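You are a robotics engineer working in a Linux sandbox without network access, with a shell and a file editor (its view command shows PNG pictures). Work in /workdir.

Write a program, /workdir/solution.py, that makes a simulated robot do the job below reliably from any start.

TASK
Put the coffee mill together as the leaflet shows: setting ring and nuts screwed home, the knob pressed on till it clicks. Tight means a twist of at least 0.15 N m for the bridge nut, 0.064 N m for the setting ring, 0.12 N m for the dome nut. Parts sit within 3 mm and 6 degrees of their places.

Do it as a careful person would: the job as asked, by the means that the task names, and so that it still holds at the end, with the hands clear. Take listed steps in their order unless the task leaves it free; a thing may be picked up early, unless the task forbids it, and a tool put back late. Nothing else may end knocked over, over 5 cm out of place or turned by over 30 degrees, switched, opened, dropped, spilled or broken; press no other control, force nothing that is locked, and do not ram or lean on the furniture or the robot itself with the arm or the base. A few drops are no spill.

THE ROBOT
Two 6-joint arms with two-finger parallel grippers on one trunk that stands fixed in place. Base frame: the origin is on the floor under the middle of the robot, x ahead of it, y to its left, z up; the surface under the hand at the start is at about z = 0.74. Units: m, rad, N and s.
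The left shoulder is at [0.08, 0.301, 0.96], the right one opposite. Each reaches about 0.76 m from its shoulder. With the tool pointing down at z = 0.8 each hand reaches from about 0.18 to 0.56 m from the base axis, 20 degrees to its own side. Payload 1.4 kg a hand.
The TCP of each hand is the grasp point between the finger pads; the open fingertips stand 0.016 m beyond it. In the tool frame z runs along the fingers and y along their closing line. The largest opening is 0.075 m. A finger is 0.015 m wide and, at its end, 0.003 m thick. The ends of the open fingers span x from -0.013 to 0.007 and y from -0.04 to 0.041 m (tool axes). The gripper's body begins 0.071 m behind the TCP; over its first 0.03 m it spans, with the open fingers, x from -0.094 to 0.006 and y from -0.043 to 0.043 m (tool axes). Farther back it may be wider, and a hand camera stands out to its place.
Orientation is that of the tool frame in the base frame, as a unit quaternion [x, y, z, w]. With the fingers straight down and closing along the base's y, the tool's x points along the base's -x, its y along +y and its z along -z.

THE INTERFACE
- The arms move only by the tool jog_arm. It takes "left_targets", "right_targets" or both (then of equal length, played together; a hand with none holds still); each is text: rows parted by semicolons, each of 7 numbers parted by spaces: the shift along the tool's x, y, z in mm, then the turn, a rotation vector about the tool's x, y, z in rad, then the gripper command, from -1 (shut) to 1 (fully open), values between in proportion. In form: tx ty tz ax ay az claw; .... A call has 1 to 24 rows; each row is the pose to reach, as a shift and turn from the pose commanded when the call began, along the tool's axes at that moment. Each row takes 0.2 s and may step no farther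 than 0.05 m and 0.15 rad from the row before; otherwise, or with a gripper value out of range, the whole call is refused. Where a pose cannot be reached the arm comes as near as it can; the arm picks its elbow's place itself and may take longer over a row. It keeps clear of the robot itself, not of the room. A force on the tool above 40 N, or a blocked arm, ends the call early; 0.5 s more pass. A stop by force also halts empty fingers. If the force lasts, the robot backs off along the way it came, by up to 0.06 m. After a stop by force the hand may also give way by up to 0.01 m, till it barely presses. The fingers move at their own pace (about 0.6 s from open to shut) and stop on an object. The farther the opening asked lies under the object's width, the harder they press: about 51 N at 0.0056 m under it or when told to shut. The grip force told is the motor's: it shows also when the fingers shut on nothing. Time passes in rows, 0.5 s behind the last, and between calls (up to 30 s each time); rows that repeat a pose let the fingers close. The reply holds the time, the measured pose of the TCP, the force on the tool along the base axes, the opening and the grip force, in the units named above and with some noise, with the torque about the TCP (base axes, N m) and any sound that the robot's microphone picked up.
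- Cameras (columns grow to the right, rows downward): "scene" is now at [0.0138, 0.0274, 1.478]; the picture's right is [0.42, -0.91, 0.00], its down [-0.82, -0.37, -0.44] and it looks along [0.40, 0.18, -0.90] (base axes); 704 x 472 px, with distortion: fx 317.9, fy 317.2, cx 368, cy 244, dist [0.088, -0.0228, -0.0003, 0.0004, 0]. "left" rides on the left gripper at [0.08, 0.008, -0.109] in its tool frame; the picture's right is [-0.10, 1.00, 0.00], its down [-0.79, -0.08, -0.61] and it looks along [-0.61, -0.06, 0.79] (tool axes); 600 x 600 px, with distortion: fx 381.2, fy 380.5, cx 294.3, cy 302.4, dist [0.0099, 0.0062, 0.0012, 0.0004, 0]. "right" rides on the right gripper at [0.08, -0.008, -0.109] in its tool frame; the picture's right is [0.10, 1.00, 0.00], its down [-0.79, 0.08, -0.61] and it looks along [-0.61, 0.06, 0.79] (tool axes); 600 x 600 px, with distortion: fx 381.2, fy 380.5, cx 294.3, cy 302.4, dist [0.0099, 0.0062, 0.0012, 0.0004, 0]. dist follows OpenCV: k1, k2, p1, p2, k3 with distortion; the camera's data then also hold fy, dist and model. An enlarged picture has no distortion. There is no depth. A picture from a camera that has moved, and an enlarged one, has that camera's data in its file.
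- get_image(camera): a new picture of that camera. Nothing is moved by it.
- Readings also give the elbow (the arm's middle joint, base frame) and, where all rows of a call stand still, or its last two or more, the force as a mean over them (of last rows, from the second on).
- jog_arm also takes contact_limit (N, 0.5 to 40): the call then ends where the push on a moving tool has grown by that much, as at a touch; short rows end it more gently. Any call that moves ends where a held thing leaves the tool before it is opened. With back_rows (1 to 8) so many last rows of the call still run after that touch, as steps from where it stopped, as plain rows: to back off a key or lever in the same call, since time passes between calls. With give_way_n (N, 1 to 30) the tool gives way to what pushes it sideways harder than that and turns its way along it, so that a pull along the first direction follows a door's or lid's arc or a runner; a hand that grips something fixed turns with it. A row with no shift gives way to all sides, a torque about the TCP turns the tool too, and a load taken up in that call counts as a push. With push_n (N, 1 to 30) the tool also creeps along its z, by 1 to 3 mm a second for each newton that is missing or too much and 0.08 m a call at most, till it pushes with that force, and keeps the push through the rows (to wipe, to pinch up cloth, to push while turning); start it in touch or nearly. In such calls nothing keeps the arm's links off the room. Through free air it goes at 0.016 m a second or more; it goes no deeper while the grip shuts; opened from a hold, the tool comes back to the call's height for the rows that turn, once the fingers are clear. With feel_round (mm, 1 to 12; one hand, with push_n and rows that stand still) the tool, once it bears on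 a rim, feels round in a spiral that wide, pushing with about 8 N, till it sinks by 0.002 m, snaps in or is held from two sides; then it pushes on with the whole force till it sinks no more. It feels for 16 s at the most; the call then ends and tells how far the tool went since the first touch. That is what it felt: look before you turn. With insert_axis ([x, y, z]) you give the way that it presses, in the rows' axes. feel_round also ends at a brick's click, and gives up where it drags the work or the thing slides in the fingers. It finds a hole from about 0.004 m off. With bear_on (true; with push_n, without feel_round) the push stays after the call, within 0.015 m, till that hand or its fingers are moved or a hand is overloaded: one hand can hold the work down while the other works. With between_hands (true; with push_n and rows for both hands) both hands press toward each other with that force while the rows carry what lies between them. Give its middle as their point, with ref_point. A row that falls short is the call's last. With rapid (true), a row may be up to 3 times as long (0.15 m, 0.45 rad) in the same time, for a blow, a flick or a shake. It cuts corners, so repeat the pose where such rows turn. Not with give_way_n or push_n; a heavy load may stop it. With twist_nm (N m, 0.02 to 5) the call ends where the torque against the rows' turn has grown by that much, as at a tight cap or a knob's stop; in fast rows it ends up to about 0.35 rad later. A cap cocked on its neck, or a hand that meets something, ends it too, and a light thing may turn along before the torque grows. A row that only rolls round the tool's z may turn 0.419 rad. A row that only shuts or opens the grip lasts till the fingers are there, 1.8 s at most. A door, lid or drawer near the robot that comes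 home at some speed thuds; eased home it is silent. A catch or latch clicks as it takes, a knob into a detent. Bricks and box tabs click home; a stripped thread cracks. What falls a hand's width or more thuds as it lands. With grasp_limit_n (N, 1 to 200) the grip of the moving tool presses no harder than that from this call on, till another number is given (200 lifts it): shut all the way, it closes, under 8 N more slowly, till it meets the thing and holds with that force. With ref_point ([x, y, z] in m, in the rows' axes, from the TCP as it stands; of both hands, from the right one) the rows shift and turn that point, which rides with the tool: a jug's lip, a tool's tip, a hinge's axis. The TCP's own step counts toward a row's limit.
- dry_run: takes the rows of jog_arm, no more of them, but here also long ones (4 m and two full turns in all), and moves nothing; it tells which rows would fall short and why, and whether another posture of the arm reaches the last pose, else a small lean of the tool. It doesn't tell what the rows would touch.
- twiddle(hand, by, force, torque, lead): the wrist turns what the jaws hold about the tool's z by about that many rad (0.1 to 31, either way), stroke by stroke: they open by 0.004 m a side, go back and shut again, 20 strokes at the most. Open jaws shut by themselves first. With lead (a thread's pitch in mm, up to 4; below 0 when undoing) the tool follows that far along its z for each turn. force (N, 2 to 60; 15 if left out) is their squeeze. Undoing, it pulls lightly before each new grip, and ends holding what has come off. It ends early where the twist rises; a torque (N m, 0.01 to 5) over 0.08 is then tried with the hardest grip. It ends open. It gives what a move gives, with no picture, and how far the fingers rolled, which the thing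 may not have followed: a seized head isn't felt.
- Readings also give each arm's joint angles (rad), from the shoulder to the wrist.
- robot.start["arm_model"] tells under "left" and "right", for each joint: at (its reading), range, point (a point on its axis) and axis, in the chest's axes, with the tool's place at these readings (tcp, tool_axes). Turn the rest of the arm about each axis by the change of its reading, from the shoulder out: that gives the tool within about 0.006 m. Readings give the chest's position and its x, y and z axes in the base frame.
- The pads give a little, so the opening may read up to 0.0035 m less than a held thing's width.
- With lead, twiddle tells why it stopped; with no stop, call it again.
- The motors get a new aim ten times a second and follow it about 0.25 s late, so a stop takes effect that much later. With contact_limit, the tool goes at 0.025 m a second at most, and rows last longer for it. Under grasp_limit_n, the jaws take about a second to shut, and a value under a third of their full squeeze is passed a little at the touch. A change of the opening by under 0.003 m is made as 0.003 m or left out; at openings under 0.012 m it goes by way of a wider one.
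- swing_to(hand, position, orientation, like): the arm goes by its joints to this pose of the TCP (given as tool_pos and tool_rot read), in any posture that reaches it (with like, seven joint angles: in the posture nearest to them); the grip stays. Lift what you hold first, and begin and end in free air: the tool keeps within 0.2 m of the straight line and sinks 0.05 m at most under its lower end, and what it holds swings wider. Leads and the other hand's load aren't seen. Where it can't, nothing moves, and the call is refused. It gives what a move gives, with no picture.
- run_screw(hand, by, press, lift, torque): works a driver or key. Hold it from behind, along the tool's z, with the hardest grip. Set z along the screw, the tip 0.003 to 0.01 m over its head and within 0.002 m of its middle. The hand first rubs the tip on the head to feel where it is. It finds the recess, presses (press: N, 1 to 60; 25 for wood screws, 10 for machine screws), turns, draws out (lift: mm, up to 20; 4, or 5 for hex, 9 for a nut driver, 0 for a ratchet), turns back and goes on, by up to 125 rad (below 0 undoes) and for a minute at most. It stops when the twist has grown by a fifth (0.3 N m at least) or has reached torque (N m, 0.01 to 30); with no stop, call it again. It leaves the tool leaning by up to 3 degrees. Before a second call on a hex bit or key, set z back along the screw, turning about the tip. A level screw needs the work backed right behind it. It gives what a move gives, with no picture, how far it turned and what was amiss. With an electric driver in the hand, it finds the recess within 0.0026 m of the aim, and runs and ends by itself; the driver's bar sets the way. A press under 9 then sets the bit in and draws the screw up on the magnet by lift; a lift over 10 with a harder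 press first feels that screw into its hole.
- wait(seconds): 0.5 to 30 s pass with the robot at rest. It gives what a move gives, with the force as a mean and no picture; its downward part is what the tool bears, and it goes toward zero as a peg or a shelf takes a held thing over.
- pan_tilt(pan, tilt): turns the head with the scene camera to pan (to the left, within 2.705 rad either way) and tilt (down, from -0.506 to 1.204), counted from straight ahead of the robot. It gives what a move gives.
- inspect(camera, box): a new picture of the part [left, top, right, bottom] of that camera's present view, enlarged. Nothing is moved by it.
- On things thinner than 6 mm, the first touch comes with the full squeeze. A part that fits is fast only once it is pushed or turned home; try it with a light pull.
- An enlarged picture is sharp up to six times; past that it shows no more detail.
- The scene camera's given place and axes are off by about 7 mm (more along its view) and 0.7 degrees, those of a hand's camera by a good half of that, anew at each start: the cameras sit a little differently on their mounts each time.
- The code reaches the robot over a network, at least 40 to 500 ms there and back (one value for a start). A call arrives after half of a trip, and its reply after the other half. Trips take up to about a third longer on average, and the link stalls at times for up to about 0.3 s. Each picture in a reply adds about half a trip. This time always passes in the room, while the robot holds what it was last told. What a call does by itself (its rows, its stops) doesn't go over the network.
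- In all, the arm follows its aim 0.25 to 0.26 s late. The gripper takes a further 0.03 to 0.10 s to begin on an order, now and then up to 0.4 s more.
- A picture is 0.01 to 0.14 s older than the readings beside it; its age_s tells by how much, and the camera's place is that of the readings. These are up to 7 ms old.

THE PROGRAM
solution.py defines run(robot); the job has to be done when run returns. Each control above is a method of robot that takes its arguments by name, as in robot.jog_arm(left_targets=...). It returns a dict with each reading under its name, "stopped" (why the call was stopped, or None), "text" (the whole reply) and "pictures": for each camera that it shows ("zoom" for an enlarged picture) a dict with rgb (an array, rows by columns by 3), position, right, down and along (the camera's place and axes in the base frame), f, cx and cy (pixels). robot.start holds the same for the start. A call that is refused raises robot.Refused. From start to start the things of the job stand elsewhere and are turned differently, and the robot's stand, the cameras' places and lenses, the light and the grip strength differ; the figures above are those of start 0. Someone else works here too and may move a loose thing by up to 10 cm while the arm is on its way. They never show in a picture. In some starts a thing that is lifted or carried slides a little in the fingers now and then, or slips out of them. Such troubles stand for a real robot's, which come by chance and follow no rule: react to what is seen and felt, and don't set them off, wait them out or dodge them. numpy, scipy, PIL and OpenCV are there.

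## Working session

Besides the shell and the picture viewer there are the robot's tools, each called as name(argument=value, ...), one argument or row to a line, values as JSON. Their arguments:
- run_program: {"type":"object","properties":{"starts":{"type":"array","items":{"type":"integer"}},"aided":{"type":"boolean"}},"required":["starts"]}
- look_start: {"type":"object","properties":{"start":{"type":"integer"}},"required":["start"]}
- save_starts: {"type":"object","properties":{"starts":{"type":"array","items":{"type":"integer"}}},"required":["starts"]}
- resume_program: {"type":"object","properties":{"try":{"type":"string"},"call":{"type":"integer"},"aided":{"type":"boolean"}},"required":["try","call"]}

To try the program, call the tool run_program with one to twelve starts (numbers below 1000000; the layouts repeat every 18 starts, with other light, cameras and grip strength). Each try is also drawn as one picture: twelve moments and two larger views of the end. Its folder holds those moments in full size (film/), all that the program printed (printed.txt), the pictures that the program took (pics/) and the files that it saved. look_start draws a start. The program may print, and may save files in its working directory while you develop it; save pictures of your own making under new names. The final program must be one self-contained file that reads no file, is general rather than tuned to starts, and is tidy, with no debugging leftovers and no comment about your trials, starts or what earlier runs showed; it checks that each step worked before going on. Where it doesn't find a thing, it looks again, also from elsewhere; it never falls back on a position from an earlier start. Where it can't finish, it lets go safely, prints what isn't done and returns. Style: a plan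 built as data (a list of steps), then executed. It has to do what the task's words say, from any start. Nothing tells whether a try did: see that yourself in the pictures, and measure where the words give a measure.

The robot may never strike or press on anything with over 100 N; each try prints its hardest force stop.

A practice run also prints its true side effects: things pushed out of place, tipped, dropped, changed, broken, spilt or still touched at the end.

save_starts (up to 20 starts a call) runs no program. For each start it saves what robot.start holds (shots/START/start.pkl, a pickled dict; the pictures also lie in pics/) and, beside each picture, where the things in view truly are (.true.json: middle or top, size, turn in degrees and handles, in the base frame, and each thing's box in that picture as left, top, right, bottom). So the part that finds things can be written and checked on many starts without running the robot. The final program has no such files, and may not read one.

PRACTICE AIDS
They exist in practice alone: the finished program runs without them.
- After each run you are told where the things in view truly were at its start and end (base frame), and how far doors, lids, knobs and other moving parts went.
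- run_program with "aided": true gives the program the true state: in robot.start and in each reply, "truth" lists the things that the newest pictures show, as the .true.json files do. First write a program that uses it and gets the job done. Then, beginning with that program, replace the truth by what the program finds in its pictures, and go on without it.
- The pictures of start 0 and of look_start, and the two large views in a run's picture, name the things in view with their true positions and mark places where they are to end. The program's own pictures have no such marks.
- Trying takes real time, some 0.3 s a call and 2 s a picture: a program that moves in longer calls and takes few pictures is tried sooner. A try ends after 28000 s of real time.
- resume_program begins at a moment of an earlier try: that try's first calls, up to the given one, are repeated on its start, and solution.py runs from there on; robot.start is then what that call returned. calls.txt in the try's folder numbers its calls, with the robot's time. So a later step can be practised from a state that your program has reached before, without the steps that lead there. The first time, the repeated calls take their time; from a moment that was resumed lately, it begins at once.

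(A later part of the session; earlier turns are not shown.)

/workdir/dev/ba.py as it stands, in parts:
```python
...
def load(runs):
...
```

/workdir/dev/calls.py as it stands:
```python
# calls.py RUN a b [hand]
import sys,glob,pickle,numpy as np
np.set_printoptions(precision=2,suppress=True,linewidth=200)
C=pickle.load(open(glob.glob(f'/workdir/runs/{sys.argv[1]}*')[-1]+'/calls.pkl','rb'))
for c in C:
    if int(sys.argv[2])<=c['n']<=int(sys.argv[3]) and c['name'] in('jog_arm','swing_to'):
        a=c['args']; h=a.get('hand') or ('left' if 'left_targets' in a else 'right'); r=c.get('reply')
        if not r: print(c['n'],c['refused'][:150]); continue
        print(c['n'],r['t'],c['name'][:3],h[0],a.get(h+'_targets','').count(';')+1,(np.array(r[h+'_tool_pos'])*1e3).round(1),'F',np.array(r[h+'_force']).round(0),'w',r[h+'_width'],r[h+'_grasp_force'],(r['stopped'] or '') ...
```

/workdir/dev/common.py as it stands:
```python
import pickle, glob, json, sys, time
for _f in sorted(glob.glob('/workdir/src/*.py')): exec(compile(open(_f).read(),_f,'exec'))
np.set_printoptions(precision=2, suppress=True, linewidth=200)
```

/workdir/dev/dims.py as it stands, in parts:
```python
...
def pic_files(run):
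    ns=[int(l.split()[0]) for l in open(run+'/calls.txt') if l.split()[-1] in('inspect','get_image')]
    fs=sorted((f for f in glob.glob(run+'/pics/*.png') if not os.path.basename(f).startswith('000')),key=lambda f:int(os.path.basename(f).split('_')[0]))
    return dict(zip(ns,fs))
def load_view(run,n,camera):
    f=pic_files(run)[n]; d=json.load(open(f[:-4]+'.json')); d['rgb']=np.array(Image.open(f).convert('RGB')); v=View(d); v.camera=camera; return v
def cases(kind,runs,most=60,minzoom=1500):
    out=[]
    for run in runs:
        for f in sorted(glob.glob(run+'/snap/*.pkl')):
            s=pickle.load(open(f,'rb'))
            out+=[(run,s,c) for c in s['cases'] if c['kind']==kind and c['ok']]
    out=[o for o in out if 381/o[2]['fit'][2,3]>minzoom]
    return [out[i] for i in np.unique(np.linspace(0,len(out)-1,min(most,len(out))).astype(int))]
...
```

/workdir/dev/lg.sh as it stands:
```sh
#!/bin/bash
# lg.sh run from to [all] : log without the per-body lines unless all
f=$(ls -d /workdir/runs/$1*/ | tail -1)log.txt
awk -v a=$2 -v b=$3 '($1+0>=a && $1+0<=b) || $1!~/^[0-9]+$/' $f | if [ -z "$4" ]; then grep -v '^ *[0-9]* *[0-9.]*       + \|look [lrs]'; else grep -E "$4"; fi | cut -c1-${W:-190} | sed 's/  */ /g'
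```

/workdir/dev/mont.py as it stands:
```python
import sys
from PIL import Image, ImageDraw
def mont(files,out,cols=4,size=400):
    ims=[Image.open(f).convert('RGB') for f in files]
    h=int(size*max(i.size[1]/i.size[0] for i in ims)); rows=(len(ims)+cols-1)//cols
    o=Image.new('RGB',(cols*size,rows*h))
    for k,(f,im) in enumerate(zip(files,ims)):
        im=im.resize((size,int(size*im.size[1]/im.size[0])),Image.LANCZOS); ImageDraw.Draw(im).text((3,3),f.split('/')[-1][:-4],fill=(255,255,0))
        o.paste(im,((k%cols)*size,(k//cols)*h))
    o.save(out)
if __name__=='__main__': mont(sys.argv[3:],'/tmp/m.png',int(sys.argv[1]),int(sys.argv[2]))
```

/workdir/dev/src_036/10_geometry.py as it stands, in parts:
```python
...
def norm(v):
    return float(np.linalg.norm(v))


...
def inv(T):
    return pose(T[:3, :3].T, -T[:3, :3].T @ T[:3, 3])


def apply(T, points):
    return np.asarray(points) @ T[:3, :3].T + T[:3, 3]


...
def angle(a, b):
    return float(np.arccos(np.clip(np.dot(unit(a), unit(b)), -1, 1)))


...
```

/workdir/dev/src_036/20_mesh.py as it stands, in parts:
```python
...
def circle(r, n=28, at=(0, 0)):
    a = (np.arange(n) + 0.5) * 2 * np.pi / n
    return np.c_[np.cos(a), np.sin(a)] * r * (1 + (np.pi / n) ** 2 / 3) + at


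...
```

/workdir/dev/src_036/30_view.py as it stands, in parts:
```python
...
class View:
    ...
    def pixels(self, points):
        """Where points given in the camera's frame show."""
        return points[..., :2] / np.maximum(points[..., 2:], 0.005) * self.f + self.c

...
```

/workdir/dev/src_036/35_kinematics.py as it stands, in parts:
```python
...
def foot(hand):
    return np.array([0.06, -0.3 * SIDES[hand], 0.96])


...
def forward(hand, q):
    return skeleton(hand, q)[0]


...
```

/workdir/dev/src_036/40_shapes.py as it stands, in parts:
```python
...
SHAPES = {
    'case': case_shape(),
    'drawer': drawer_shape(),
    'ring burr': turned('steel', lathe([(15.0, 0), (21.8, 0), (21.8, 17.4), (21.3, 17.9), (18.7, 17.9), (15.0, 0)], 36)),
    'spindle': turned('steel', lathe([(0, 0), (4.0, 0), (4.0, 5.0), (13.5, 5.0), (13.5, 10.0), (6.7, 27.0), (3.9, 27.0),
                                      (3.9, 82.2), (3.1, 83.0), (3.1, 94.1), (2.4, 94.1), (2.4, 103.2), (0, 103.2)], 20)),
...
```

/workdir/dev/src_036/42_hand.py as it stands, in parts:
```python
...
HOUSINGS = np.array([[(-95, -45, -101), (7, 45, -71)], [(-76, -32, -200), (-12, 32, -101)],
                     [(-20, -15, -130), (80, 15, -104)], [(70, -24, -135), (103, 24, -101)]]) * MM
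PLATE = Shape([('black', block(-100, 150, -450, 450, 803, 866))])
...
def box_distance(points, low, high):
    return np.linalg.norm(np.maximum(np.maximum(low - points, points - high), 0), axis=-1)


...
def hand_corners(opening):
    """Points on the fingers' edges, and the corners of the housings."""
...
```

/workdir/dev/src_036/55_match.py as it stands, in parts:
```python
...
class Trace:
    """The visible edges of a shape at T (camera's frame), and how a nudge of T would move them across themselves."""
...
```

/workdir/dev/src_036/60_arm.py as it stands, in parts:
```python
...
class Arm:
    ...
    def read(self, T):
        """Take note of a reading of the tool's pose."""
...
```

```bash
cd /workdir && W=200 dev/lg.sh 036_start149 919 1000 'TROUB|ROUTE|PUT|VIEW|STEADY|DONE|jog_arm|REFUS|LETGO|took' | head -20; python3 dev/calls.py 036_start149 970 980 | cut -c1-220
```

```text
 919 1595.2 DONE lower thrust washer [0.67 0.01 0.48] [([0.334, 0.102, 0.866], -57.0, 0)]
 919 1595.2 ROUTE setting ring right lean 20 direct [ 0.31 0.89 1.52 0.75 0.34 -1.52] 0.8s
 936 1629.7 took setting ring 0.0341 33.1 [0.4 0. 0.6 0. 1. 0. ]
 972 1686.6 LETGO
 973 1686.6 DONE screw setting ring [0.14 6.76 0.22] [([0.334, 0.102, 0.877], 104.0, 0)]
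 975 1700.9 jog_arm {'right hand out of reach, approached as far as the arm can': "row 24 (row 24: the arm would meet the robot's body; short by 0.03 m and 0.087 rad)"}
 976 1702.2 TROUBLE the right arm was stopped on its way
 976 1702.2 DONE screw setting ring [0.14 6.76 0.22] [([0.334, 0.102, 0.877], 104.0, 0)]
 987 1728.2 STEADY 1.5467219468193698 -1.4532780531806302 [ 1.33 0.68 1.96 -0.54 1.33 0.57] lean 83.17143293601141 0.0347 6.080834090999986
971 1684.5 jog r 1 [338.4 100.1 891.3] F [-2. -1.  0.] w 0.049 0.0  
972 1686.6 jog r 6 [344.1  88.5 917.5] F [-1.  1. -3.] w 0.049 0.1  
974 1691.8 swi r 1 [343.9  88.9 917.8] F [-2. -2. -1.] w 0.049 0.0  
975 1700.9 jog r 24 [ 25.4  29.3 993.1] F [1. 2. 1.] w 0.049 0.0  
976 1702.2 jog r 2 [ 25.4  29.3 993.1] F [0. 3. 1.] w 0.049 0.1  
977 1706.6 swi r 1 [ 25.8  29.4 993.1] F [-0.  0.  0.] w 0.049 0.0  
978 1715.0 jog r 24 [ 310.3  113.9 1028.6] F [ 0. -6. -0.] w 0.049 0.1  
979 1717.1 jog r 6 [319.7 102.8 923.9] F [-1.  2.  1.] w 0.049 0.0  
980 1718.5 jog r 2 [321.3 101.8 919.1] F [-0.  1.  3.] w 0.049 0.0  
```

```bash
cd /workdir && grep -l "dry_run" -r dev runs/*/calls.txt runs/*/printed.txt runs/*/log.txt 2>/dev/null | head; python3 - <<'EOF'
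exec(open('/workdir/dev/common.py').read())
np.set_printoptions(precision=3,suppress=True,linewidth=200)
for h,q in (('left',[-0.108,-0.398,2.599,0.7,0.089,-0.421]),('left',[-0.616,-0.126,2.449,0.782,-0.232,0.019]),('left',[0.017,0.07,2.442,0.789,0.056,0.068]),('left',[-0.309,-0.592,2.417,1.262,-0.153,-0.778]),('right',[1.374,0.101,1.77,1.218,-0.355,1.723])):
    T=forward(h,np.array(q)); P=apply(T,hand_corners(.045)[1]); d=np.linalg.norm((P-foot(h))[:,:2],axis=1); k=d.argmin()
    ax=np.linspace(foot(h)-(0,0,.094),foot(h)+(0,0,.03),30); L=apply(inv(T),ax)
    print(h,k//8,P[k],round(d[k],3),[round(box_distance(L,*b).min(),3) for b in HOUSINGS],'plate',[round(box_distance(P[8*i:8*i+8],PLATE.low,PLATE.high).min(),3) for i in range(4)], 'cam',apply(T,(.087,0,-.118)))
EOF
```

```text
dev/exp20.py
runs/005_start0/calls.txt
runs/034_start13/calls.txt
left 3 [0.091 0.256 0.974] 0.054 [np.float64(0.122), np.float64(0.133), np.float64(0.073), np.float64(0.054)] plate [np.float64(0.072), np.float64(0.109), np.float64(0.084), np.float64(0.075)] cam [0.116 0.236 0.965]
left 3 [0.104 0.252 0.984] 0.065 [np.float64(0.161), np.float64(0.178), np.float64(0.087), np.float64(0.064)] plate [np.float64(0.061), np.float64(0.099), np.float64(0.09), np.float64(0.085)] cam [0.133 0.265 0.973]
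left 3 [0.123 0.283 0.948] 0.065 [np.float64(0.154), np.float64(0.177), np.float64(0.087), np.float64(0.064)] plate [np.float64(0.073), np.float64(0.107), np.float64(0.078), np.float64(0.074)] cam [0.143 0.308 0.96 ]
left 3 [0.078 0.24  1.022] 0.063 [np.float64(0.068), np.float64(0.099), np.float64(0.08), np.float64(0.071)] plate [np.float64(0.132), np.float64(0.166), np.float64(0.155), np.float64(0.148)] cam [0.072 0.209 1.035]
right 0 [ 0.128 -0.054  1.055] 0.255 [np.float64(0.258), np.float64(0.279), np.float64(0.312), np.float64(0.347)] plate [np.float64(0.16), np.float64(0.195), np.float64(0.218), np.float64(0.246)] cam [-0.013  0.043  1.134]
```

View /workdir/runs/036_start146/film.png

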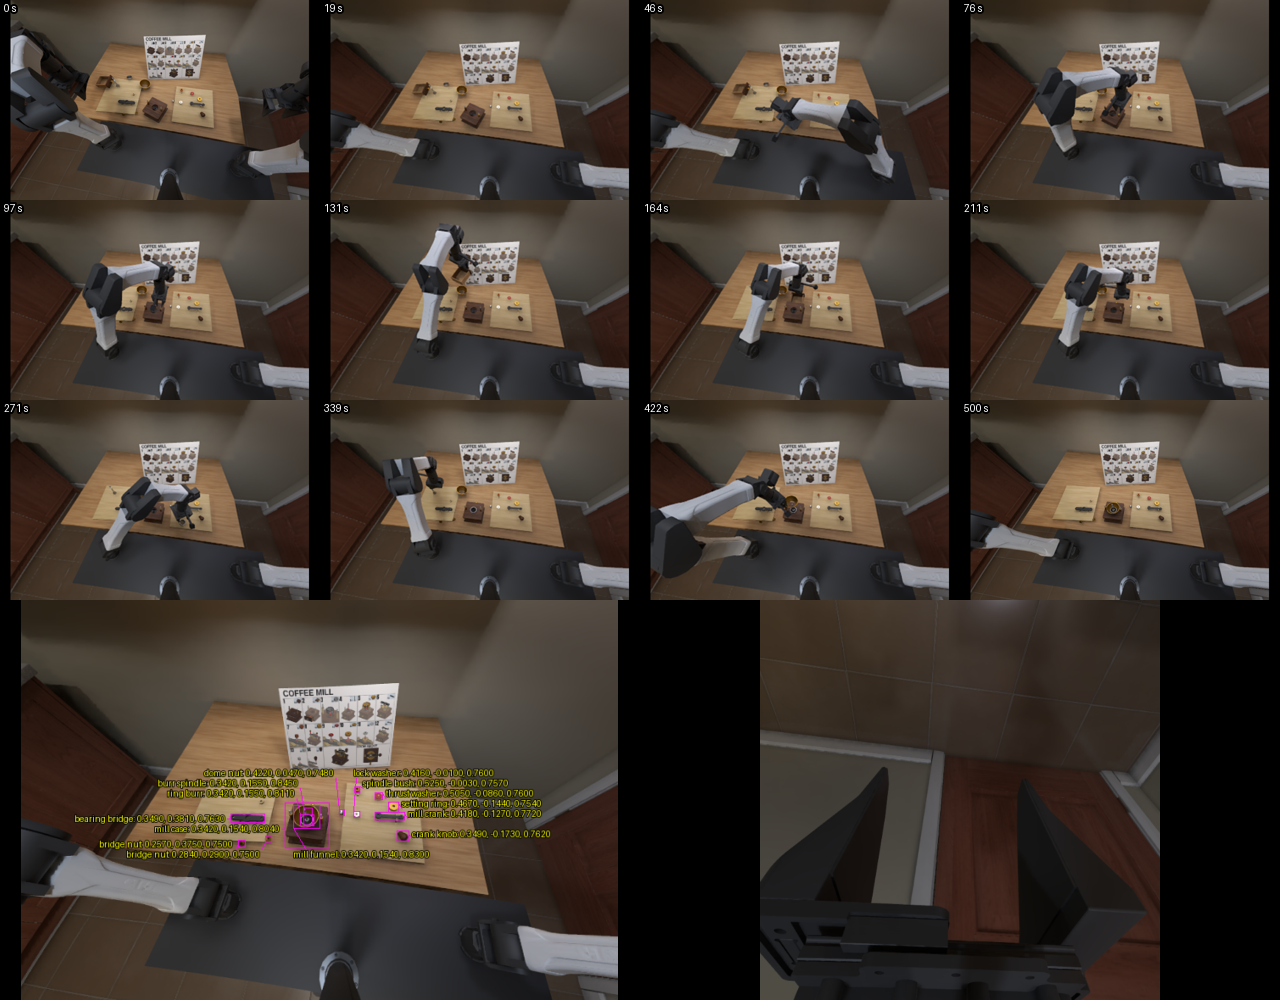

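```bash
cd /workdir && W=190 dev/lg.sh 036_start149 210 470 'TROUB|took|ROUTE|PUT|CONF|LIFT|SLIDE|LINED|PASS|BLOCK|DONE|stopped|GLANCE|LETGO' | head -50
```

```text
 210 348.7 DONE lower ring burr [0.4 0.24 0.09] [([0.336, 0.102, 0.811], -168.0, 0)]
 210 348.7 ROUTE spindle left lean 0 direct [-0.33 0.7 1.53 0.91 0. 1.79] 0.1s
 214 354.9 CONFIRM spindle True err -1 9 -1 tilt 0/0
 228 374.3 took spindle 0.0071 47.4 [ 0. -0. -0.8 -0. -0.1 0. ]
 230 376.3 SLIDE? spindle
 230 376.3 LIFTED spindle [-0.1 -0. -0.7 -0. -0.1 0. ] Mz -0.01 F [-1. 0. -2.4] lead [ -1. -19. -11. 6. -1. -5.] open 0.0065 29.3
 237 401.2 SLIDE? spindle
 245 410.5 SLIDE? spindle
 253 419.5 SLIDE? spindle
 256 424.0 jog_arm {'stopped': 'stopped in row 1 (left hand): the force on the tool passed its limit at 41 N (the readings are from after the stop); the commanded pose is now the measure
 261 428.7 SLIDE? spindle
 267 437.0 jog_arm {'stopped': 'stopped in row 1 (left hand): the force on the tool passed its limit at 40 N (the readings are from after the stop); the commanded pose is now the measure
 268 438.2 LINED spindle [ -1.8 11.1 -14.2 2.8 0.6 -0. ] z 74.8
 270 441.0 GLANCE False spindle 0.69 before [ 0.9 0.9 -1.3] after [ 0.4 0. -1.1] sight [ 0.13 0.42 -0.9 ]
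 280 452.8 SLIDE? spindle
 288 462.3 SLIDE? spindle
 296 471.4 SLIDE? spindle
 303 480.4 LINED spindle [-3.2 4. -6.3 0.8 0.9 -0. ] z 66.8
 305 483.1 GLANCE False spindle 0.73 before [ 3. 1.9 -2. ] after [ 1.3 0.3 -2.2] sight [ 0.18 0.6 -0.78]
 315 494.9 SLIDE? spindle
 323 504.7 SLIDE? spindle
 338 523.2 LINED spindle [ 0.5 0.7 -0.7 0.5 -0.3 -0. ] z 61.2
 340 525.4 GLANCE False spindle None before [ 3.1 4.4 -19.8] after [ 3.1 4.4 -19.8] sight [ 0.21 0.64 -0.74]
 358 547.0 SLIDE? spindle
 373 565.5 LINED spindle [-1. -0.7 -3.7 0.2 0.3 -0. ] z 64.2
 375 568.0 GLANCE False spindle 0.5 before [ 1.7 2.6 -20.2] after [ 2.9 -8.9 -22.1] sight [ 0.19 0.65 -0.74]
 377 574.5 SLIDE? spindle
 402 604.0 LINED spindle [-0.4 0.4 -1.1 0.2 0.2 -0. ] z 61.6
 404 606.2 GLANCE False spindle 0.58 before [ 0.5 2. -21.7] after [ 2.6 0.2 -21.1] sight [ 0.13 0.88 -0.46]
 437 646.0 LINED spindle [-3.4 -3.4 6.9 4.1 1.9 -0. ] z 53.6
 438 648.2 PASSED 58 [-5.6 -2.4 4.1 3.7 3.1 -0. ] Mz -0.1 F [ 3.7 -3.2 2.7] lead [-0. 0. -0. -0. 0. 0.] open 0.0074 33.2
 442 654.0 LETGO
 448 669.2 DONE lower spindle [0.54 0.12 0.21] [([0.334, 0.101, 0.845], -160.0, 0)]
 448 669.2 ROUTE funnel left lean 18 direct [ 0.39 0.54 1.99 0.5 -0.28 0.39] 0.1s
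 453 680.6 CONFIRM funnel True err -4 6 -0 tilt 13/13
 460 691.4 took funnel 0.0034 32.9 [-1.3 0. -1.6 0. -0.3 -0. ]
 462 693.4 LIFTED funnel [ -2.6 9. -3.5 -10.3 1.1 4. ] Mz 0.0 F [-0.4 0.3 -4.2] lead [ 3. -17. -14. 7. -2. 3.] open 0.0034 33.0
```

```bash
cd /workdir && awk '$1>=228 && $1<=268' runs/036_start149/log.txt | cut -c1-200 | grep -v "board\|nut\|washer" | head -50; ls runs/036_start149/ov | sed -n '55,85p' | tr '\n' ' '
```

```text
 228  374.3 took spindle 0.0071 47.4 [ 0.  -0.  -0.8 -0.  -0.1  0. ]
 230  376.3 SLIDE? spindle
 230  376.3    look left f1072
 230  376.3       - spindle        n160 q0.35 s 5.6 mv [-0.8 -8.6 -1.   6.1 -0.1 -1.6] err -0.2 9.4 17.0 tilt 0.4/0
 230  376.3       + drawer         n 50 q0.55 s 1.2 mv [-0.2 -0.2  0.5 -0.2  0.6  0.2] err -0.7 6.0 -0.4 tilt 0.1/0 yaw 1.1
 230  376.3 LIFTED spindle [-0.1 -0.  -0.7 -0.  -0.1  0. ] Mz -0.01 F [-1.   0.  -2.4] lead [ -1. -19. -11.   6.  -1.  -5.] open 0.0065 29.3
 235  398.2    look left f384
 235  398.2       + case           n 87 q0.72 s 3.3 mv [ 1.2 -1.6 -0.2  0.3  0.2  0.1] err 0.3 5.9 1.4 tilt 0.1/0 yaw 1.3
 235  398.2       + spindle        n166 q0.49 s 5.3 mv [ 0.2 -6.8 -1.6  4.4  0.4 -1.2] err -1.3 3.3 13.1 tilt 5.6/2
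 235  398.2       + ring burr      n130 q0.76 s 0.5 mv [-0.2  0.1  0.1  0.1 -0.1 -0.1] err -0.0 6.8 0.1 tilt 0.0/0
 235  398.2       + bridge         n150 q0.73 s 1.1 mv [ 0.   0.8 -0.6 -0.3 -0.3 -0.1] err -2.8 6.2 -0.3 tilt 0.2/0 yaw 0.9
 237  401.2 SLIDE? spindle
 237  401.2    look left f762
 237  401.2       + case           n 59 q0.71 s 6.8 mv [ 0.5  0.4  2.  -0.2  0.2  0.1] err 0.3 5.7 1.3 tilt 0.2/0 yaw 1.3
 237  401.2       + spindle        n159 q0.62 s13.2 mv [ 0.5 -0.3 16.2 -6.2  1.8 -0.8] err -0.4 4.8 3.0 tilt 4.5/4
 237  401.2       - ring burr      n138 q0.37 s 3.2 mv [-0.4  0.   0.1 -0.1  0.1  0. ] err -0.1 6.6 -0.9 tilt 0.0/4
 237  401.2       + bridge         n188 q0.63 s 1.1 mv [-0.1  0.5 -0.2 -0.5 -0.7 -0.5] err -2.7 6.1 -0.3 tilt 0.3/0 yaw 0.9
 244  410.5    settle False 7 [ -8.5   5.2 -18.1  -2.8   3.5   0. ] -> [-3.8  6.3 -7.8  1.3  0.7 -0.2]
 245  410.5 SLIDE? spindle
 245  410.5    look left f762
 245  410.5       + case           n 63 q0.65 s15.5 mv [ 3.2 -0.5  1.4 -0.1  0.4  0. ] err 0.2 5.7 1.3 tilt 0.2/0 yaw 1.4
 245  410.5       + spindle        n144 q0.61 s10.0 mv [-0.6  6.5 -2.1 -0.  -0.2 -0.3] err 0.7 6.8 -0.8 tilt 1.9/2
 245  410.5       + ring burr      n150 q0.63 s 2.0 mv [-0.2 -0.1 -0.1  0.2  0.   0.1] err -0.0 6.6 0.1 tilt 0.1/0
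 245  410.5       + bridge         n 98 q0.78 s 3.0 mv [-0.3  0.9 -0.4 -0.5 -0.9 -0.3] err -2.8 6.2 -0.2 tilt 0.4/0 yaw 0.9
 252  419.5    settle False 7 [ -8.5   3.1 -14.4   1.5   1.6  -0. ] -> [-4.2  3.3 -6.8  0.8  0.9 -0.1]
 253  419.5 SLIDE? spindle
 253  419.5    look left f762
 253  419.5       - case           n 57 q0.24 s 4.9 mv [ 0.4  0.6  1.4 -0.  -0.  -0.2] err 0.1 6.6 1.3 tilt 0.1/0 yaw 1.4
 253  419.5       + spindle        n149 q0.65 s 0.0 mv [ 0.2  1.3  0.4 -1.1  0.1  0.1] err -3.3 7.4 -8.4 tilt 1.1/2
 253  419.5       - ring burr      n177 q0.28 s 7.3 mv [ 0.4 -2.   0.2  0.2 -0.1 -0.2] err -0.1 6.5 0.0 tilt 0.1/1
 253  419.5       - bridge         n116 q0.67 s31.2 mv [ 4.  -2.7 -0.7 -0.2 -0.3 -0.1] err -2.8 6.1 -0.2 tilt 0.4/0 yaw 0.9
 256  424.0    jog_arm {'stopped': 'stopped in row 1 (left hand): the force on the tool passed its limit at 41 N (the readings are from after the stop); the commanded pose is now the measured one', 's
 260  428.7    settle False 7 [-3.5  1.  -7.2 -0.4  1.3  0. ] -> [ -5.3   7.3 -12.1   1.8   1.1   0.1]
 261  428.7 SLIDE? spindle
 261  428.7    look left f762
 261  428.7       + case           n 59 q0.75 s14.3 mv [ 1.5  0.6  3.3 -0.1  0.4 -0. ] err 0.2 6.6 1.3 tilt 0.2/0 yaw 1.4
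 261  428.7       + spindle        n155 q0.61 s 0.2 mv [ 0.6  1.6  1.5 -1.2  0.5  0.1] err 0.3 6.2 -1.7 tilt 1.3/1
 261  428.7       + ring burr      n143 q0.65 s11.8 mv [-0.5 -0.3  0.1  0.  -0.1  0.3] err 0.0 6.6 -0.0 tilt 0.1/0
 261  428.7       + bridge         n 62 q0.63 s 8.7 mv [ 0.5  1.  -1.1 -0.5 -0.7 -0.6] err -3.0 6.3 -0.2 tilt 0.5/0 yaw 0.9
 267  437.0    jog_arm {'stopped': 'stopped in row 1 (left hand): the force on the tool passed its limit at 40 N (the readings are from after the stop); the commanded pose is now the measured one', 's
 268  438.2    settle False 7 [ -6.    6.9 -13.4   0.9   1.1  -0. ] -> [ -1.8  11.1 -14.2   2.8   0.6   0.2]
 268  438.2 LINED spindle [ -1.8  11.1 -14.2   2.8   0.6  -0. ] z 74.8
0190.jpg 0193.jpg 0198.jpg 0200.jpg 0204.jpg 0207.jpg 0210.jpg 0213.jpg 0214.jpg 0216.jpg 0218.jpg 0220.jpg 0230.jpg 0235.jpg 0237.jpg 0245.jpg 0253.jpg 0261.jpg 0270.jpg 0272.jpg 0280.jpg 0288.jpg 0296.jpg 0305.jpg 0307.jpg 0315.jpg 0323.jpg 0331.jpg 0340.jpg 0342.jpg 0350.jpg 
```

```bash
cd /workdir && W=180 dev/lg.sh 036_start149 1176 1290 'TROUB|took|ROUTE|PUT|CONF|LIFT|SLIDE|LINED|PASS|BLOCK|DONE|stopped|GLANCE|LETGO|FOUND|VIEW|heard' | head -32; echo;  W=180 dev/lg.sh 036_start156 1055 1300 'TROUB|took|ROUTE|PUT|CONF|LIFT|SLIDE|LINED|PASS|BLOCK|DONE|stopped|GLANCE|LETGO|FOUND|VIEW|heard' | head -40
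```

```text
1176 2095.6 DONE key crank [ 0.17 -0.62 0.65] [([0.355, 0.067, 0.89], -60.0, 4)]
1176 2095.6 ROUTE dome nut right lean 21 direct [ 0.07 0.61 2.15 0.75 -0.08 0.02] 2.4s
1180 2106.2 FOUND dome nut 0.55 [ 0.25 -0.27 0.75] err 3 5 -0 tilt 6/0
1180 2106.2 CONFIRM dome nut False err 3 5 -0 tilt 6/0
1180 2106.2 ROUTE dome nut right lean 15 direct [ 0.11 0.51 2.25 0.63 -0.05 -0.02] 1.8s
1184 2112.8 CONFIRM dome nut True err 4 5 -4 tilt 9/0
1199 2132.8 jog_arm {'stopped': 'stopped in row 1 (right hand): the force on the tool passed its limit at 41 N (the readings are from after the stop); the commanded pose is now 
1201 2136.2 took dome nut 0.017 32.2 [-3.3 0. 4.7 -0.1 -0.9 -0. ]
1203 2138.5 SLIDE? dome nut
1203 2138.5 LIFTED dome nut [ -7.5 0.5 3.8 -0.5 -10.8 -0.1] Mz -0.01 F [ 0. 0. -3.1] lead [ 1. -23. -18. 52. -4. 0.] open 0.017 32.7
1223 2170.2 LINED dome nut [ 0.2 -0.4 0.7 -0.7 -0.2 0. ] z 158.3
1224 2173.1 PASSED 156.5 [ 0.3 0.9 2.8 -0.4 -0.2 0. ] Mz 0.0 F [-0.8 -1.6 1.6] lead [ 2. 18. 5. -7. 13. 7.] open 0.017 33.2
1228 2179.3 LETGO
1232 2185.5 VIEW right [0.33 0.11 0.9 ] True [0.95 0.47 1.46 0.84 0.01 1.11]
1236 2194.5 VIEW right [0.33 0.11 0.9 ] True [ 0.97 0.49 1.42 0.86 -0.03 -1.02]
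1240 2201.3 VIEW right [0.33 0.11 0.9 ] True [0.96 0.65 1.13 1.12 0. 0.04]
1241 2201.3 TROUBLE the dome nut does not sit right
1241 2201.3 ROUTE dome nut left lean 13 direct [-0.48 0.03 2.14 0.74 0.02 -1.77] 9.6s
1249 2234.8 TROUBLE the dome nut is not where it was
1274 2247.0 FOUND knob 0.69 [ 0.59 -0.18 0.75] err 1 6 -0 tilt 78/76
1278 2275.6 VIEW left [0.43 0.12 0.75] True [-0.42 0.65 1.51 0.97 0. 1.67]
1278 2275.6 FOUND dome nut 0.57 [0.31 0.18 0.75] err -1 1 -0 tilt 81/86
1278 2275.6 ROUTE dome nut left lean 32 [0.48 0.1 0.75] [ 0.02 0.61 2.28 0.47 0.52 -1.65] 42.5s
1284 2329.5 FOUND dome nut 0.54 [0.31 0.18 0.75] err -1 4 -0 tilt 100/86
1284 2329.5 CONFIRM dome nut False err -1 4 -0 tilt 100/86
1284 2329.5 TROUBLE no way to bring the dome nut to its place
1284 2329.5 VIEW left [0.31 0.18 0.75] False [ 0.05 0.54 2.23 0.62 0.51 -1.52]
1284 2329.5 TROUBLE no way to bring the dome nut to its place
1284 2329.5 VIEW left [0.31 0.18 0.75] False [ 0.05 0.54 2.23 0.62 0.51 -1.52]
1284 2329.5 TROUBLE no way to bring the dome nut to its place
1284 2329.5 VIEW left [0.31 0.18 0.75] False [ 0.05 0.54 2.23 0.62 0.51 -1.52]
1284 2329.5 TROUBLE no way to bring the dome nut to its place

1055 1543.9 DONE key crank [ 0.12 -0.46 0.5 ] [([0.353, 0.037, 0.89], -59.0, 3)]
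1055 1543.9 ROUTE dome nut right lean 19 direct [ 0.84 0.54 2.27 0.49 0.3 -1.09] 0.1s
1060 1554.1 CONFIRM dome nut True err 1 -6 1 tilt 0/0
1071 1564.8 took dome nut 0.0167 36.5 [ 0.1 -0. 0. 0. -0.1 0. ]
1073 1566.7 SLIDE? dome nut
1073 1566.7 LIFTED dome nut [ -5.3 0.4 0.6 -0.8 -11.2 -0.4] Mz -0.01 F [-0.4 0.2 -1.3] lead [ -1. -13. -10. 12. 2. -1.] open 0.0165 36.1
1078 1576.1 LINED dome nut [-0.3 0.4 1.5 0.2 -0.1 0. ] z 157.5
1080 1578.5 GLANCE False dome nut None before [-2.7 0.4 -4. ] after [-2.7 0.4 -4. ] sight [-0.04 0.03 -1. ]
1085 1582.1 LINED dome nut [-0.1 0.1 0.4 0.3 0.6 -0. ] z 158.6
1087 1584.5 GLANCE False dome nut None before [-2.7 0.5 -3.6] after [-2.7 0.5 -3.6] sight [-0.02 0.03 -1. ]
1093 1588.9 SLIDE? dome nut
1096 1591.5 LINED dome nut [-0.5 -0.1 -0.3 0.3 -0.9 0. ] z 159.3
1098 1594.2 GLANCE False dome nut None before [-2.1 0.3 -3.2] after [-2.1 0.3 -3.2] sight [-0.02 0.03 -1. ]
1100 1595.8 SLIDE? dome nut
1112 1605.6 LINED dome nut [-0. 0.2 0.8 -1. 1.2 -0. ] z 158.2
1113 1608.1 PASSED 156.5 [ 0.2 0.4 5.9 0.3 0. -0. ] Mz -0.03 F [-1.8 -5.7 -0.6] lead [ -6. 9. -0. -4. -10. -9.] open 0.0165 36.1
1117 1613.1 LETGO
1123 1627.2 VIEW right [0.34 0.07 0.9 ] True [ 0.87 0.47 1.42 1.01 -0.1 1.62]
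1127 1632.4 VIEW right [0.34 0.06 0.9 ] True [0.92 0.5 1.37 1.02 0. 0.29]
1128 1632.4 DONE screw dome nut [ 1.35 -15.41 5.89] [([0.346, 0.073, 0.828], -92.0, 72)]
1139 1653.0 jog_arm {'stopped': 'stopped in row 1 (right hand): the held thing left the tool; the commanded pose is now the measured one', 'stopped in row 1 (right hand)': 'the 
1156 1686.7 TROUBLE the dome nut is not between the fingers
1190 1715.3 FOUND knob 0.84 [ 0.39 -0.25 0.76] err 1 -7 1 tilt 79/76
1194 1730.2 VIEW left [0.43 0.06 0.76] True [-0.51 0.73 1.36 1.07 -0.03 1.24]
1194 1730.2 FOUND dome nut 0.47 [0.47 0.2 0.76] err 124 125 -70 tilt 0/71
1194 1730.2 ROUTE dome nut left lean 0 direct [-0.19 0.94 1.31 0.89 0. -0.45] 2.1s
1199 1740.8 FOUND dome nut 0.51 [0.47 0.2 0.76] err 125 126 -68 tilt 22/71
1199 1740.8 CONFIRM dome nut False err 125 126 -68 tilt 22/71
1199 1740.8 ROUTE dome nut left lean 13 direct [-0.27 0.8 1.56 0.62 -0.14 -0.27] 1.8s
1203 1747.1 CONFIRM dome nut True err 123 125 -71 tilt 22/71
1220 1762.9 took dome nut 0.0188 34.2 [1.1 0. 0.7 0. 0.2 0. ]
1222 1764.6 LIFTED dome nut [1.1 0. 0.7 0. 0.2 0. ] Mz 0.02 F [-4. 2.5 -6.1] lead [ 0. -42. -22. 16. -14. -1.] open 0.0188 35.2
1224 1768.5 jog_arm {'stopped': 'stopped in row 7 (left hand): the held thing left the tool; the commanded pose is now the measured one', 'stopped in row 7 (left hand)': 'the he
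1225 1769.6 TROUBLE the left arm was stopped on its way
1225 1769.6 TROUBLE the dome nut has slipped out of the fingers
1253 1790.9 VIEW left [0.43 0.06 0.76] True [-0.51 0.74 1.36 1.07 -0.03 1.24]
1253 1790.9 FOUND dome nut 0.46 [0.46 0.2 0.76] err 113 121 -70 tilt 0/71
1253 1790.9 ROUTE dome nut left lean 10 direct [-0.23 0.75 1.63 0.63 -0.12 -0.75] 7.0s
1257 1804.9 CONFIRM dome nut True err 113 121 -71 tilt 0/71
1272 1819.0 took dome nut 0.0183 36.8 [-0.4 -0. 0. -0. -0.1 0. ]
```

```bash
cd /workdir && awk '$1>=1060 && $1<=1129' runs/036_start156/log.txt | cut -c1-170 | grep "dome nut  " | head -30; python3 dev/mont.py 4 400 runs/036_start156/ov/{1062,1073,1078,1100,1112,1118,1124,1128}.jpg 2>&1 | tail -1; ls runs/036_start156/ov | awk -F. '$1>1058 && $1<1130' | tr '\n' ' '
```

```text
1060 1554.1       + dome nut       n240 q0.50 s 6.5 mv [ 0.1 -0.6 -0.1  1.4  0.4 -1.9] err 1.5 -5.6 0.7 tilt 0.5/0
1062 1555.8       + dome nut       n240 q0.50 s 1.9 mv [ 0.4  0.2  0.1  0.7  0.6 -1.9] err 1.5 -5.6 0.8 tilt 0.3/0
1064 1557.5       + dome nut       n240 q0.49 s 2.2 mv [-0.  -0.9 -0.   0.7  0.5 -1.2] err 1.5 -5.7 0.8 tilt 0.1/0
1068 1561.4       + dome nut       n240 q0.57 s 0.2 mv [-0.2 -0.1  0.2  0.5  0.3 -0.6] err 1.5 -5.7 0.8 tilt 0.1/0
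1073 1566.7       + dome nut       n224 q0.63 s 6.8 mv [ -0.1   3.9   3.5 -11.1   0.3  -0.4] err 0.1 -3.6 -1.7 tilt 11.0/0
1076 1574.4       + dome nut       n107 q0.69 s 0.4 mv [ 0.1 -0.2  0.9  0.3  0.3  0.1] err 2.0 -5.9 -2.0 tilt 0.3/11
1078 1576.1       + dome nut       n208 q0.57 s 0.3 mv [ 0.2 -0.1 -0.1  0.1  0.7  0.2] err 1.7 -6.6 -3.7 tilt 0.4/11
1082 1579.9       + dome nut       n204 q0.64 s 0.3 mv [ 0.   0.5 -0.2 -1.7  0.  -0.1] err 2.1 -5.8 -3.5 tilt 1.1/10
1085 1582.1       + dome nut       n208 q0.59 s 0.4 mv [ 0.  -0.3 -0.2  0.9  0.2 -0.1] err 2.3 -6.3 -3.7 tilt 0.8/12
1089 1585.9       + dome nut       n217 q0.53 s11.4 mv [-0.2 -1.8 -0.2  6.9 -1.   0.1] err 3.0 -6.2 -4.0 tilt 6.6/12
1093 1588.9       + dome nut       n220 q0.66 s 1.5 mv [ 0.3  1.6 -1.4 -5.5  1.3 -0.5] err 2.2 -5.6 -3.6 tilt 5.4/5
1096 1591.5       + dome nut       n215 q0.65 s 0.7 mv [-0.   0.3 -0.8 -1.1 -0.  -0.1] err 2.2 -6.3 -3.0 tilt 1.0/10
1100 1595.8       + dome nut       n212 q0.55 s 4.3 mv [-0.5 -2.3  0.7  8.8 -2.1 -0.4] err 2.9 -5.7 -5.3 tilt 9.1/11
1108 1602.5       + dome nut       n221 q0.56 s 2.8 mv [-0.1 -0.6  1.7  2.3 -0.5  0.2] err 2.1 -6.6 -5.8 tilt 1.9/3
1112 1605.6       + dome nut       n216 q0.63 s 1.7 mv [-0.2 -0.3  1.3  0.9 -0.5 -2.4] err 2.1 -6.2 -7.0 tilt 1.4/2
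1115 1609.2       + dome nut       n206 q0.64 s 0.6 mv [-0.1 -0.1  0.6  0.3 -0.4 -1.4] err 2.6 -6.9 -7.9 tilt 0.5/3
1118 1613.1       - dome nut       n240 q0.29 s17.4 mv [-1.4 -2.   1.2 -1.5  2.3  0.5] err -8.9 -7.6 69.8 tilt 0.4/72
1124 1627.2       - dome nut       n185 q0.13 s 5.5 mv [-0.7 -3.4  3.8  0.6 -0.9 -0.4] err -9.2 -8.0 69.7 tilt 0.2/72
1128 1632.4       + dome nut       n 38 q0.51 s25.1 mv [ -0.9 -15.    9.8   7.4   1.    1.9] err -9.0 -9.3 52.0 tilt 6.1/72
1059.jpg 1060.jpg 1062.jpg 1064.jpg 1068.jpg 1073.jpg 1076.jpg 1078.jpg 1080.jpg 1082.jpg 1085.jpg 1087.jpg 1089.jpg 1093.jpg 1096.jpg 1098.jpg 1100.jpg 1108.jpg 1112.jpg 1115.jpg 1118.jpg 1123.jpg 1124.jpg 1127.jpg 1128.jpg 
```

View /tmp/m.png

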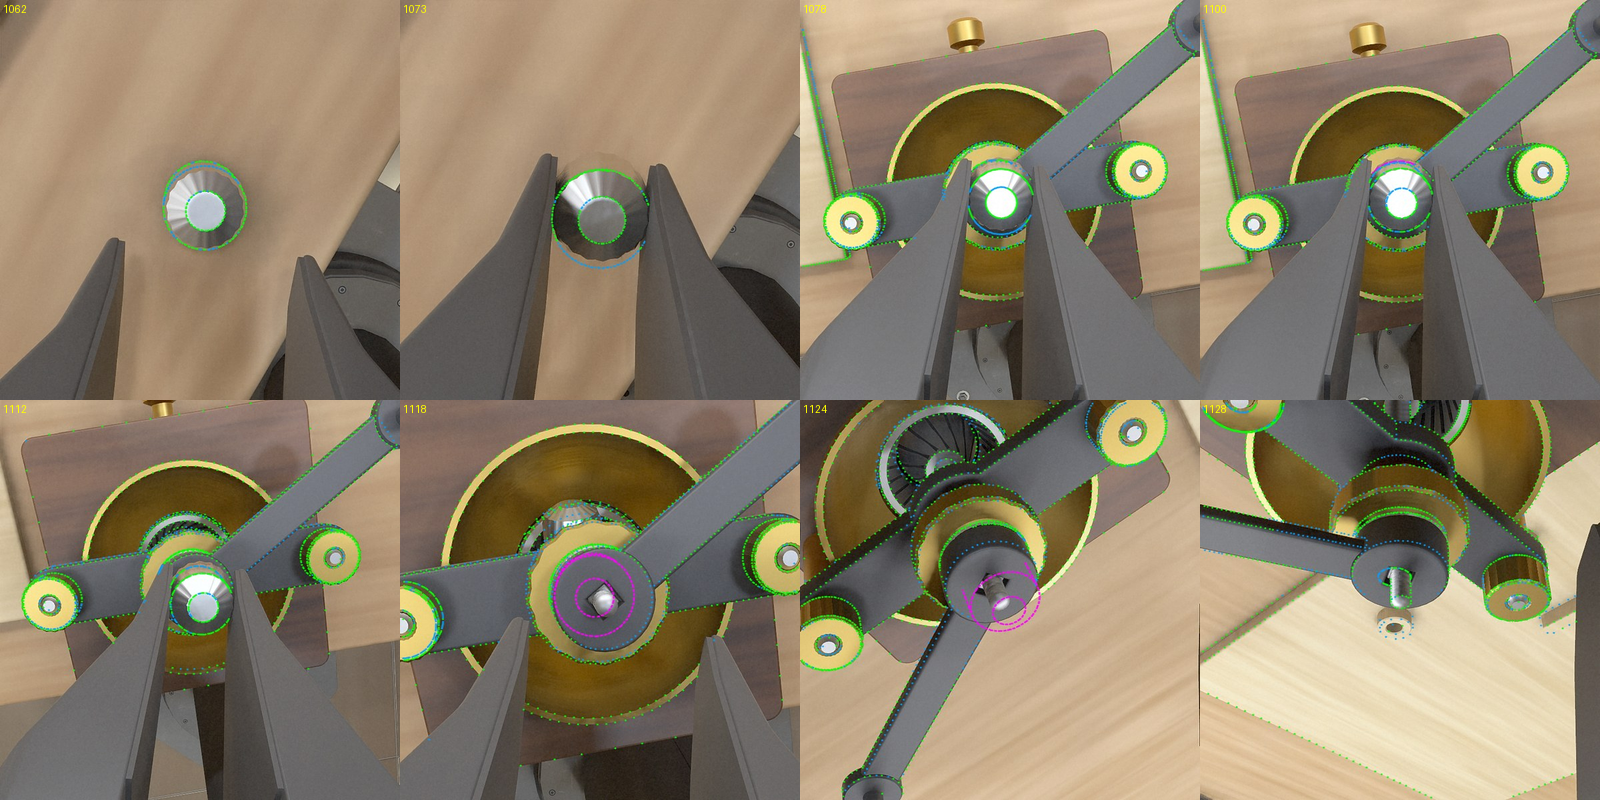

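```bash
cd /workdir && python3 dev/calls.py 036_start156 1076 1088 | cut -c1-150; python3 dev/calls.py 036_start156 1110 1118 | cut -c1-150; python3 - <<'EOF'
import pickle
c=pickle.load(open('/workdir/runs/036_start156/calls.pkl','rb'))
for x in c:
    if x['n'] in (1078,1080,1085,1087,1098,1112,1115):
        print(x['n'],[(t['name'][:5],t['centre'],t['tilt']) for t in x['reply'].get('truth',[]) if t['name'] in('dome nut','burr spindle','mill crank')])
EOF
cat dev/dims.py | head -40
```

```text
1077 1576.1 jog r 3 [329.6  67.4 919.5] F [1. 2. 2.] w 0.0165 35.8  
1079 1578.5 jog r 6 [331.   68.6 917. ] F [-0. -0.  2.] w 0.0165 36.0  
1081 1579.9 jog r 2 [329.5  66.1 918.7] F [ 1. -2. -2.] w 0.0165 35.8  
1083 1581.2 jog r 1 [329.4  67.6 919.3] F [ 1. -2. -1.] w 0.0165 36.0  
1084 1582.1 jog r 1 [329.2  67.8 921.3] F [ 0.  1. -1.] w 0.0165 35.5  
1086 1584.5 jog r 6 [330.7  67.5 916.7] F [-1. -1.  3.] w 0.0165 36.2  
1088 1585.9 jog r 2 [330.9  66.2 918.9] F [-0. -2. -2.] w 0.0165 35.1  
1110 1604.7 jog r 1 [333.   65.9 924.5] F [-3. -5. -0.] w 0.0165 35.6  
1111 1605.6 jog r 1 [333.5  65.5 924.6] F [-1. -1. -0.] w 0.0165 36.2  
1113 1608.1 jog r 7 [333.3  66.4 917.2] F [-2. -6. -1.] w 0.0165 36.1  
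1114 1609.2 jog r 2 [334.   68.3 917.9] F [2. 6. 2.] w 0.0165 35.9  
1116 1611.0 jog r 1 [333.1  66.9 916.3] F [ 2.  5. -0.] w 0.0315 0.0  
1117 1613.1 jog r 7 [321.7  70.2 947. ] F [ 1. -0. -2.] w 0.0315 0.0  
1078 [('burr ', [0.332, 0.071, 0.845], 0), ('mill ', [0.353, 0.037, 0.89], 3), ('dome ', [0.335, 0.071, 0.909], 11)]
1080 [('burr ', [0.333, 0.071, 0.845], 1), ('mill ', [0.354, 0.037, 0.89], 4), ('dome ', [0.336, 0.072, 0.907], 11)]
1085 [('burr ', [0.332, 0.071, 0.845], 0), ('mill ', [0.353, 0.037, 0.89], 3), ('dome ', [0.334, 0.071, 0.91], 12)]
1087 [('burr ', [0.333, 0.071, 0.845], 0), ('mill ', [0.353, 0.037, 0.89], 4), ('dome ', [0.334, 0.072, 0.906], 12)]
1098 [('burr ', [0.333, 0.071, 0.845], 1), ('mill ', [0.354, 0.036, 0.89], 4), ('dome ', [0.335, 0.072, 0.907], 11)]
1112 [('burr ', [0.332, 0.071, 0.845], 0), ('mill ', [0.353, 0.037, 0.89], 3), ('dome ', [0.335, 0.07, 0.913], 2)]
1115 [('burr ', [0.332, 0.071, 0.845], 0), ('mill ', [0.353, 0.037, 0.89], 3), ('dome ', [0.335, 0.073, 0.906], 3)]
# python3 dev/dims.py KIND runglob... : refit the levels (z, |x|, |y| or radius) of a shape from the snapshots
exec(open('/workdir/dev/common.py').read())
from PIL import Image
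import functools,os
@functools.lru_cache(None)
def pic_files(run):
    ns=[int(l.split()[0]) for l in open(run+'/calls.txt') if l.split()[-1] in('inspect','get_image')]
    fs=sorted((f for f in glob.glob(run+'/pics/*.png') if not os.path.basename(f).startswith('000')),key=lambda f:int(os.path.basename(f).split('_')[0]))
    return dict(zip(ns,fs))
def load_view(run,n,camera):
    f=pic_files(run)[n]; d=json.load(open(f[:-4]+'.json')); d['rgb']=np.array(Image.open(f).convert('RGB')); v=View(d); v.camera=camera; return v
def cases(kind,runs,most=60,minzoom=1500):
    out=[]
    for run in runs:
        for f in sorted(glob.glob(run+'/snap/*.pkl')):
            s=pickle.load(open(f,'rb'))
            out+=[(run,s,c) for c in s['cases'] if c['kind']==kind and c['ok']]
    out=[o for o in out if 381/o[2]['fit'][2,3]>minzoom]
    return [out[i] for i in np.unique(np.linspace(0,len(out)-1,min(most,len(out))).astype(int))]
if __name__=='__main__':
    kind=sys.argv[1]; runs=[r for g in sys.argv[2:] for r in glob.glob('/workdir/runs/'+g)]; sh=SHAPES[kind]; E=sh.ends.reshape(-1,3)*1e3
    par=[]
    def levels(v,tol=.25):
        u,cn=np.unique(v.round(1),return_counts=True); return u[cn>=4]
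    for z in levels(E[:,2]): par.append(('z',z,(np.abs(E[:,2]-z)<.06)[:,None]*UP))
    if sh.turned:
        r=np.hypot(E[:,0],E[:,1])
        for x in levels(r): 
            if x>0: par.append(('r',x,(np.abs(r-x)<.06)[:,None]*unit(E*(1,1,0))))
    else:
        for a,nm in((0,'x'),(1,'y')):
            u,cn=np.unique(np.abs(E[:,a]).round(1),return_counts=True)
            long=np.repeat(np.linalg.norm(sh.ends[:,0]-sh.ends[:,1],axis=1)>.012,2)&np.repeat(np.abs(sh.ends[:,0,a]-sh.ends[:,1,a])<1e-5,2)&np.repeat(np.abs(sh.ends[:,0,2]-sh.ends[:,1,2])<1e-5,2)
            for x in np.unique(np.abs(E[long,a]).round(1)): par.append((nm,x,(np.abs(np.abs(E[:,a])-x)<.06)[:,None]*np.sign(E)*np.eye(3)[a]))
    D=np.array([p[2] for p in par]).reshape(len(par),-1,2,3); data=[]
    for run,s,c in cases(kind,runs):
        v=load_view(run,s['n'],s['camera']); back=inv(s['T'])
        others=[(SHAPES[k.rstrip(' 12')],back@T) for k,T in s['bodies'].items() if k!=c['name']]
        for h,(T,o,q) in s['arms'].items(): others+=[(fingers_shape(o),back@T),(PALM,back@T)]
        tr=Trace(v,sh,c['fit'],others,400)
```

```bash
cd /workdir && cat > dev/crops.py <<'EOF'
# python3 dev/crops.py KIND runglob N : enlarged crops around a kind, sorted by view angle -> /tmp/m.png
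import sys; args=sys.argv[1:]; __name__='x'
exec(open('/workdir/dev/dims.py').read())
kind=args[0]; runs=sorted(glob.glob('/workdir/runs/'+args[1])); N=int(args[2]); sh=SHAPES[kind]
cs=cases(kind,runs,3000,1500); out=[]
for run,s,c in cs:
    f=json.load(open(pic_files(run)[s['n']][:-4]+'.json'))['f'] if s['n'] in pic_files(run) else 0
    if f/c['fit'][2,3]>5000: out.append((np.degrees(angle(-c['fit'][:3,3],c['fit'][:3,2])),run,s,c))
out.sort(key=lambda o:o[0]); A=np.array([o[0] for o in out]); tiles=[]
for a in np.linspace(A[0],A[-1],N):
    a,run,s,c=out[np.abs(A-a).argmin()]; v=load_view(run,s['n'],s['camera']); mid=v.pixels(apply(c['fit'],sh.centre)); r=sh.radius*1.25*v.f/c['fit'][2,3]; k=200/r
    im=cv2.warpAffine((255*(v.rgb/255)**.7).astype(np.uint8),np.array([[k,0,200-k*mid[0]],[0,k,200-k*mid[1]]]),(400,400),flags=cv2.INTER_CUBIC)
    for x in Trace(v,sh,c['fit'],(),40).pixels: cv2.circle(im,tuple(np.rint((x-mid)*k+200).astype(int)),1,(0,255,0),-1)
    cv2.putText(im,f"{run[-3:]} {s['n']} a{a:.0f} q{c['q']:.2f}",(3,14),0,.5,(255,255,0)); tiles.append(im)
cv2.imwrite('/tmp/m.png',np.vstack([np.hstack(tiles[i:i+4]) for i in range(0,N,4)])[...,::-1])
EOF
python3 dev/crops.py 'dome nut' '036_*' 12
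```

```text
(no output)
```

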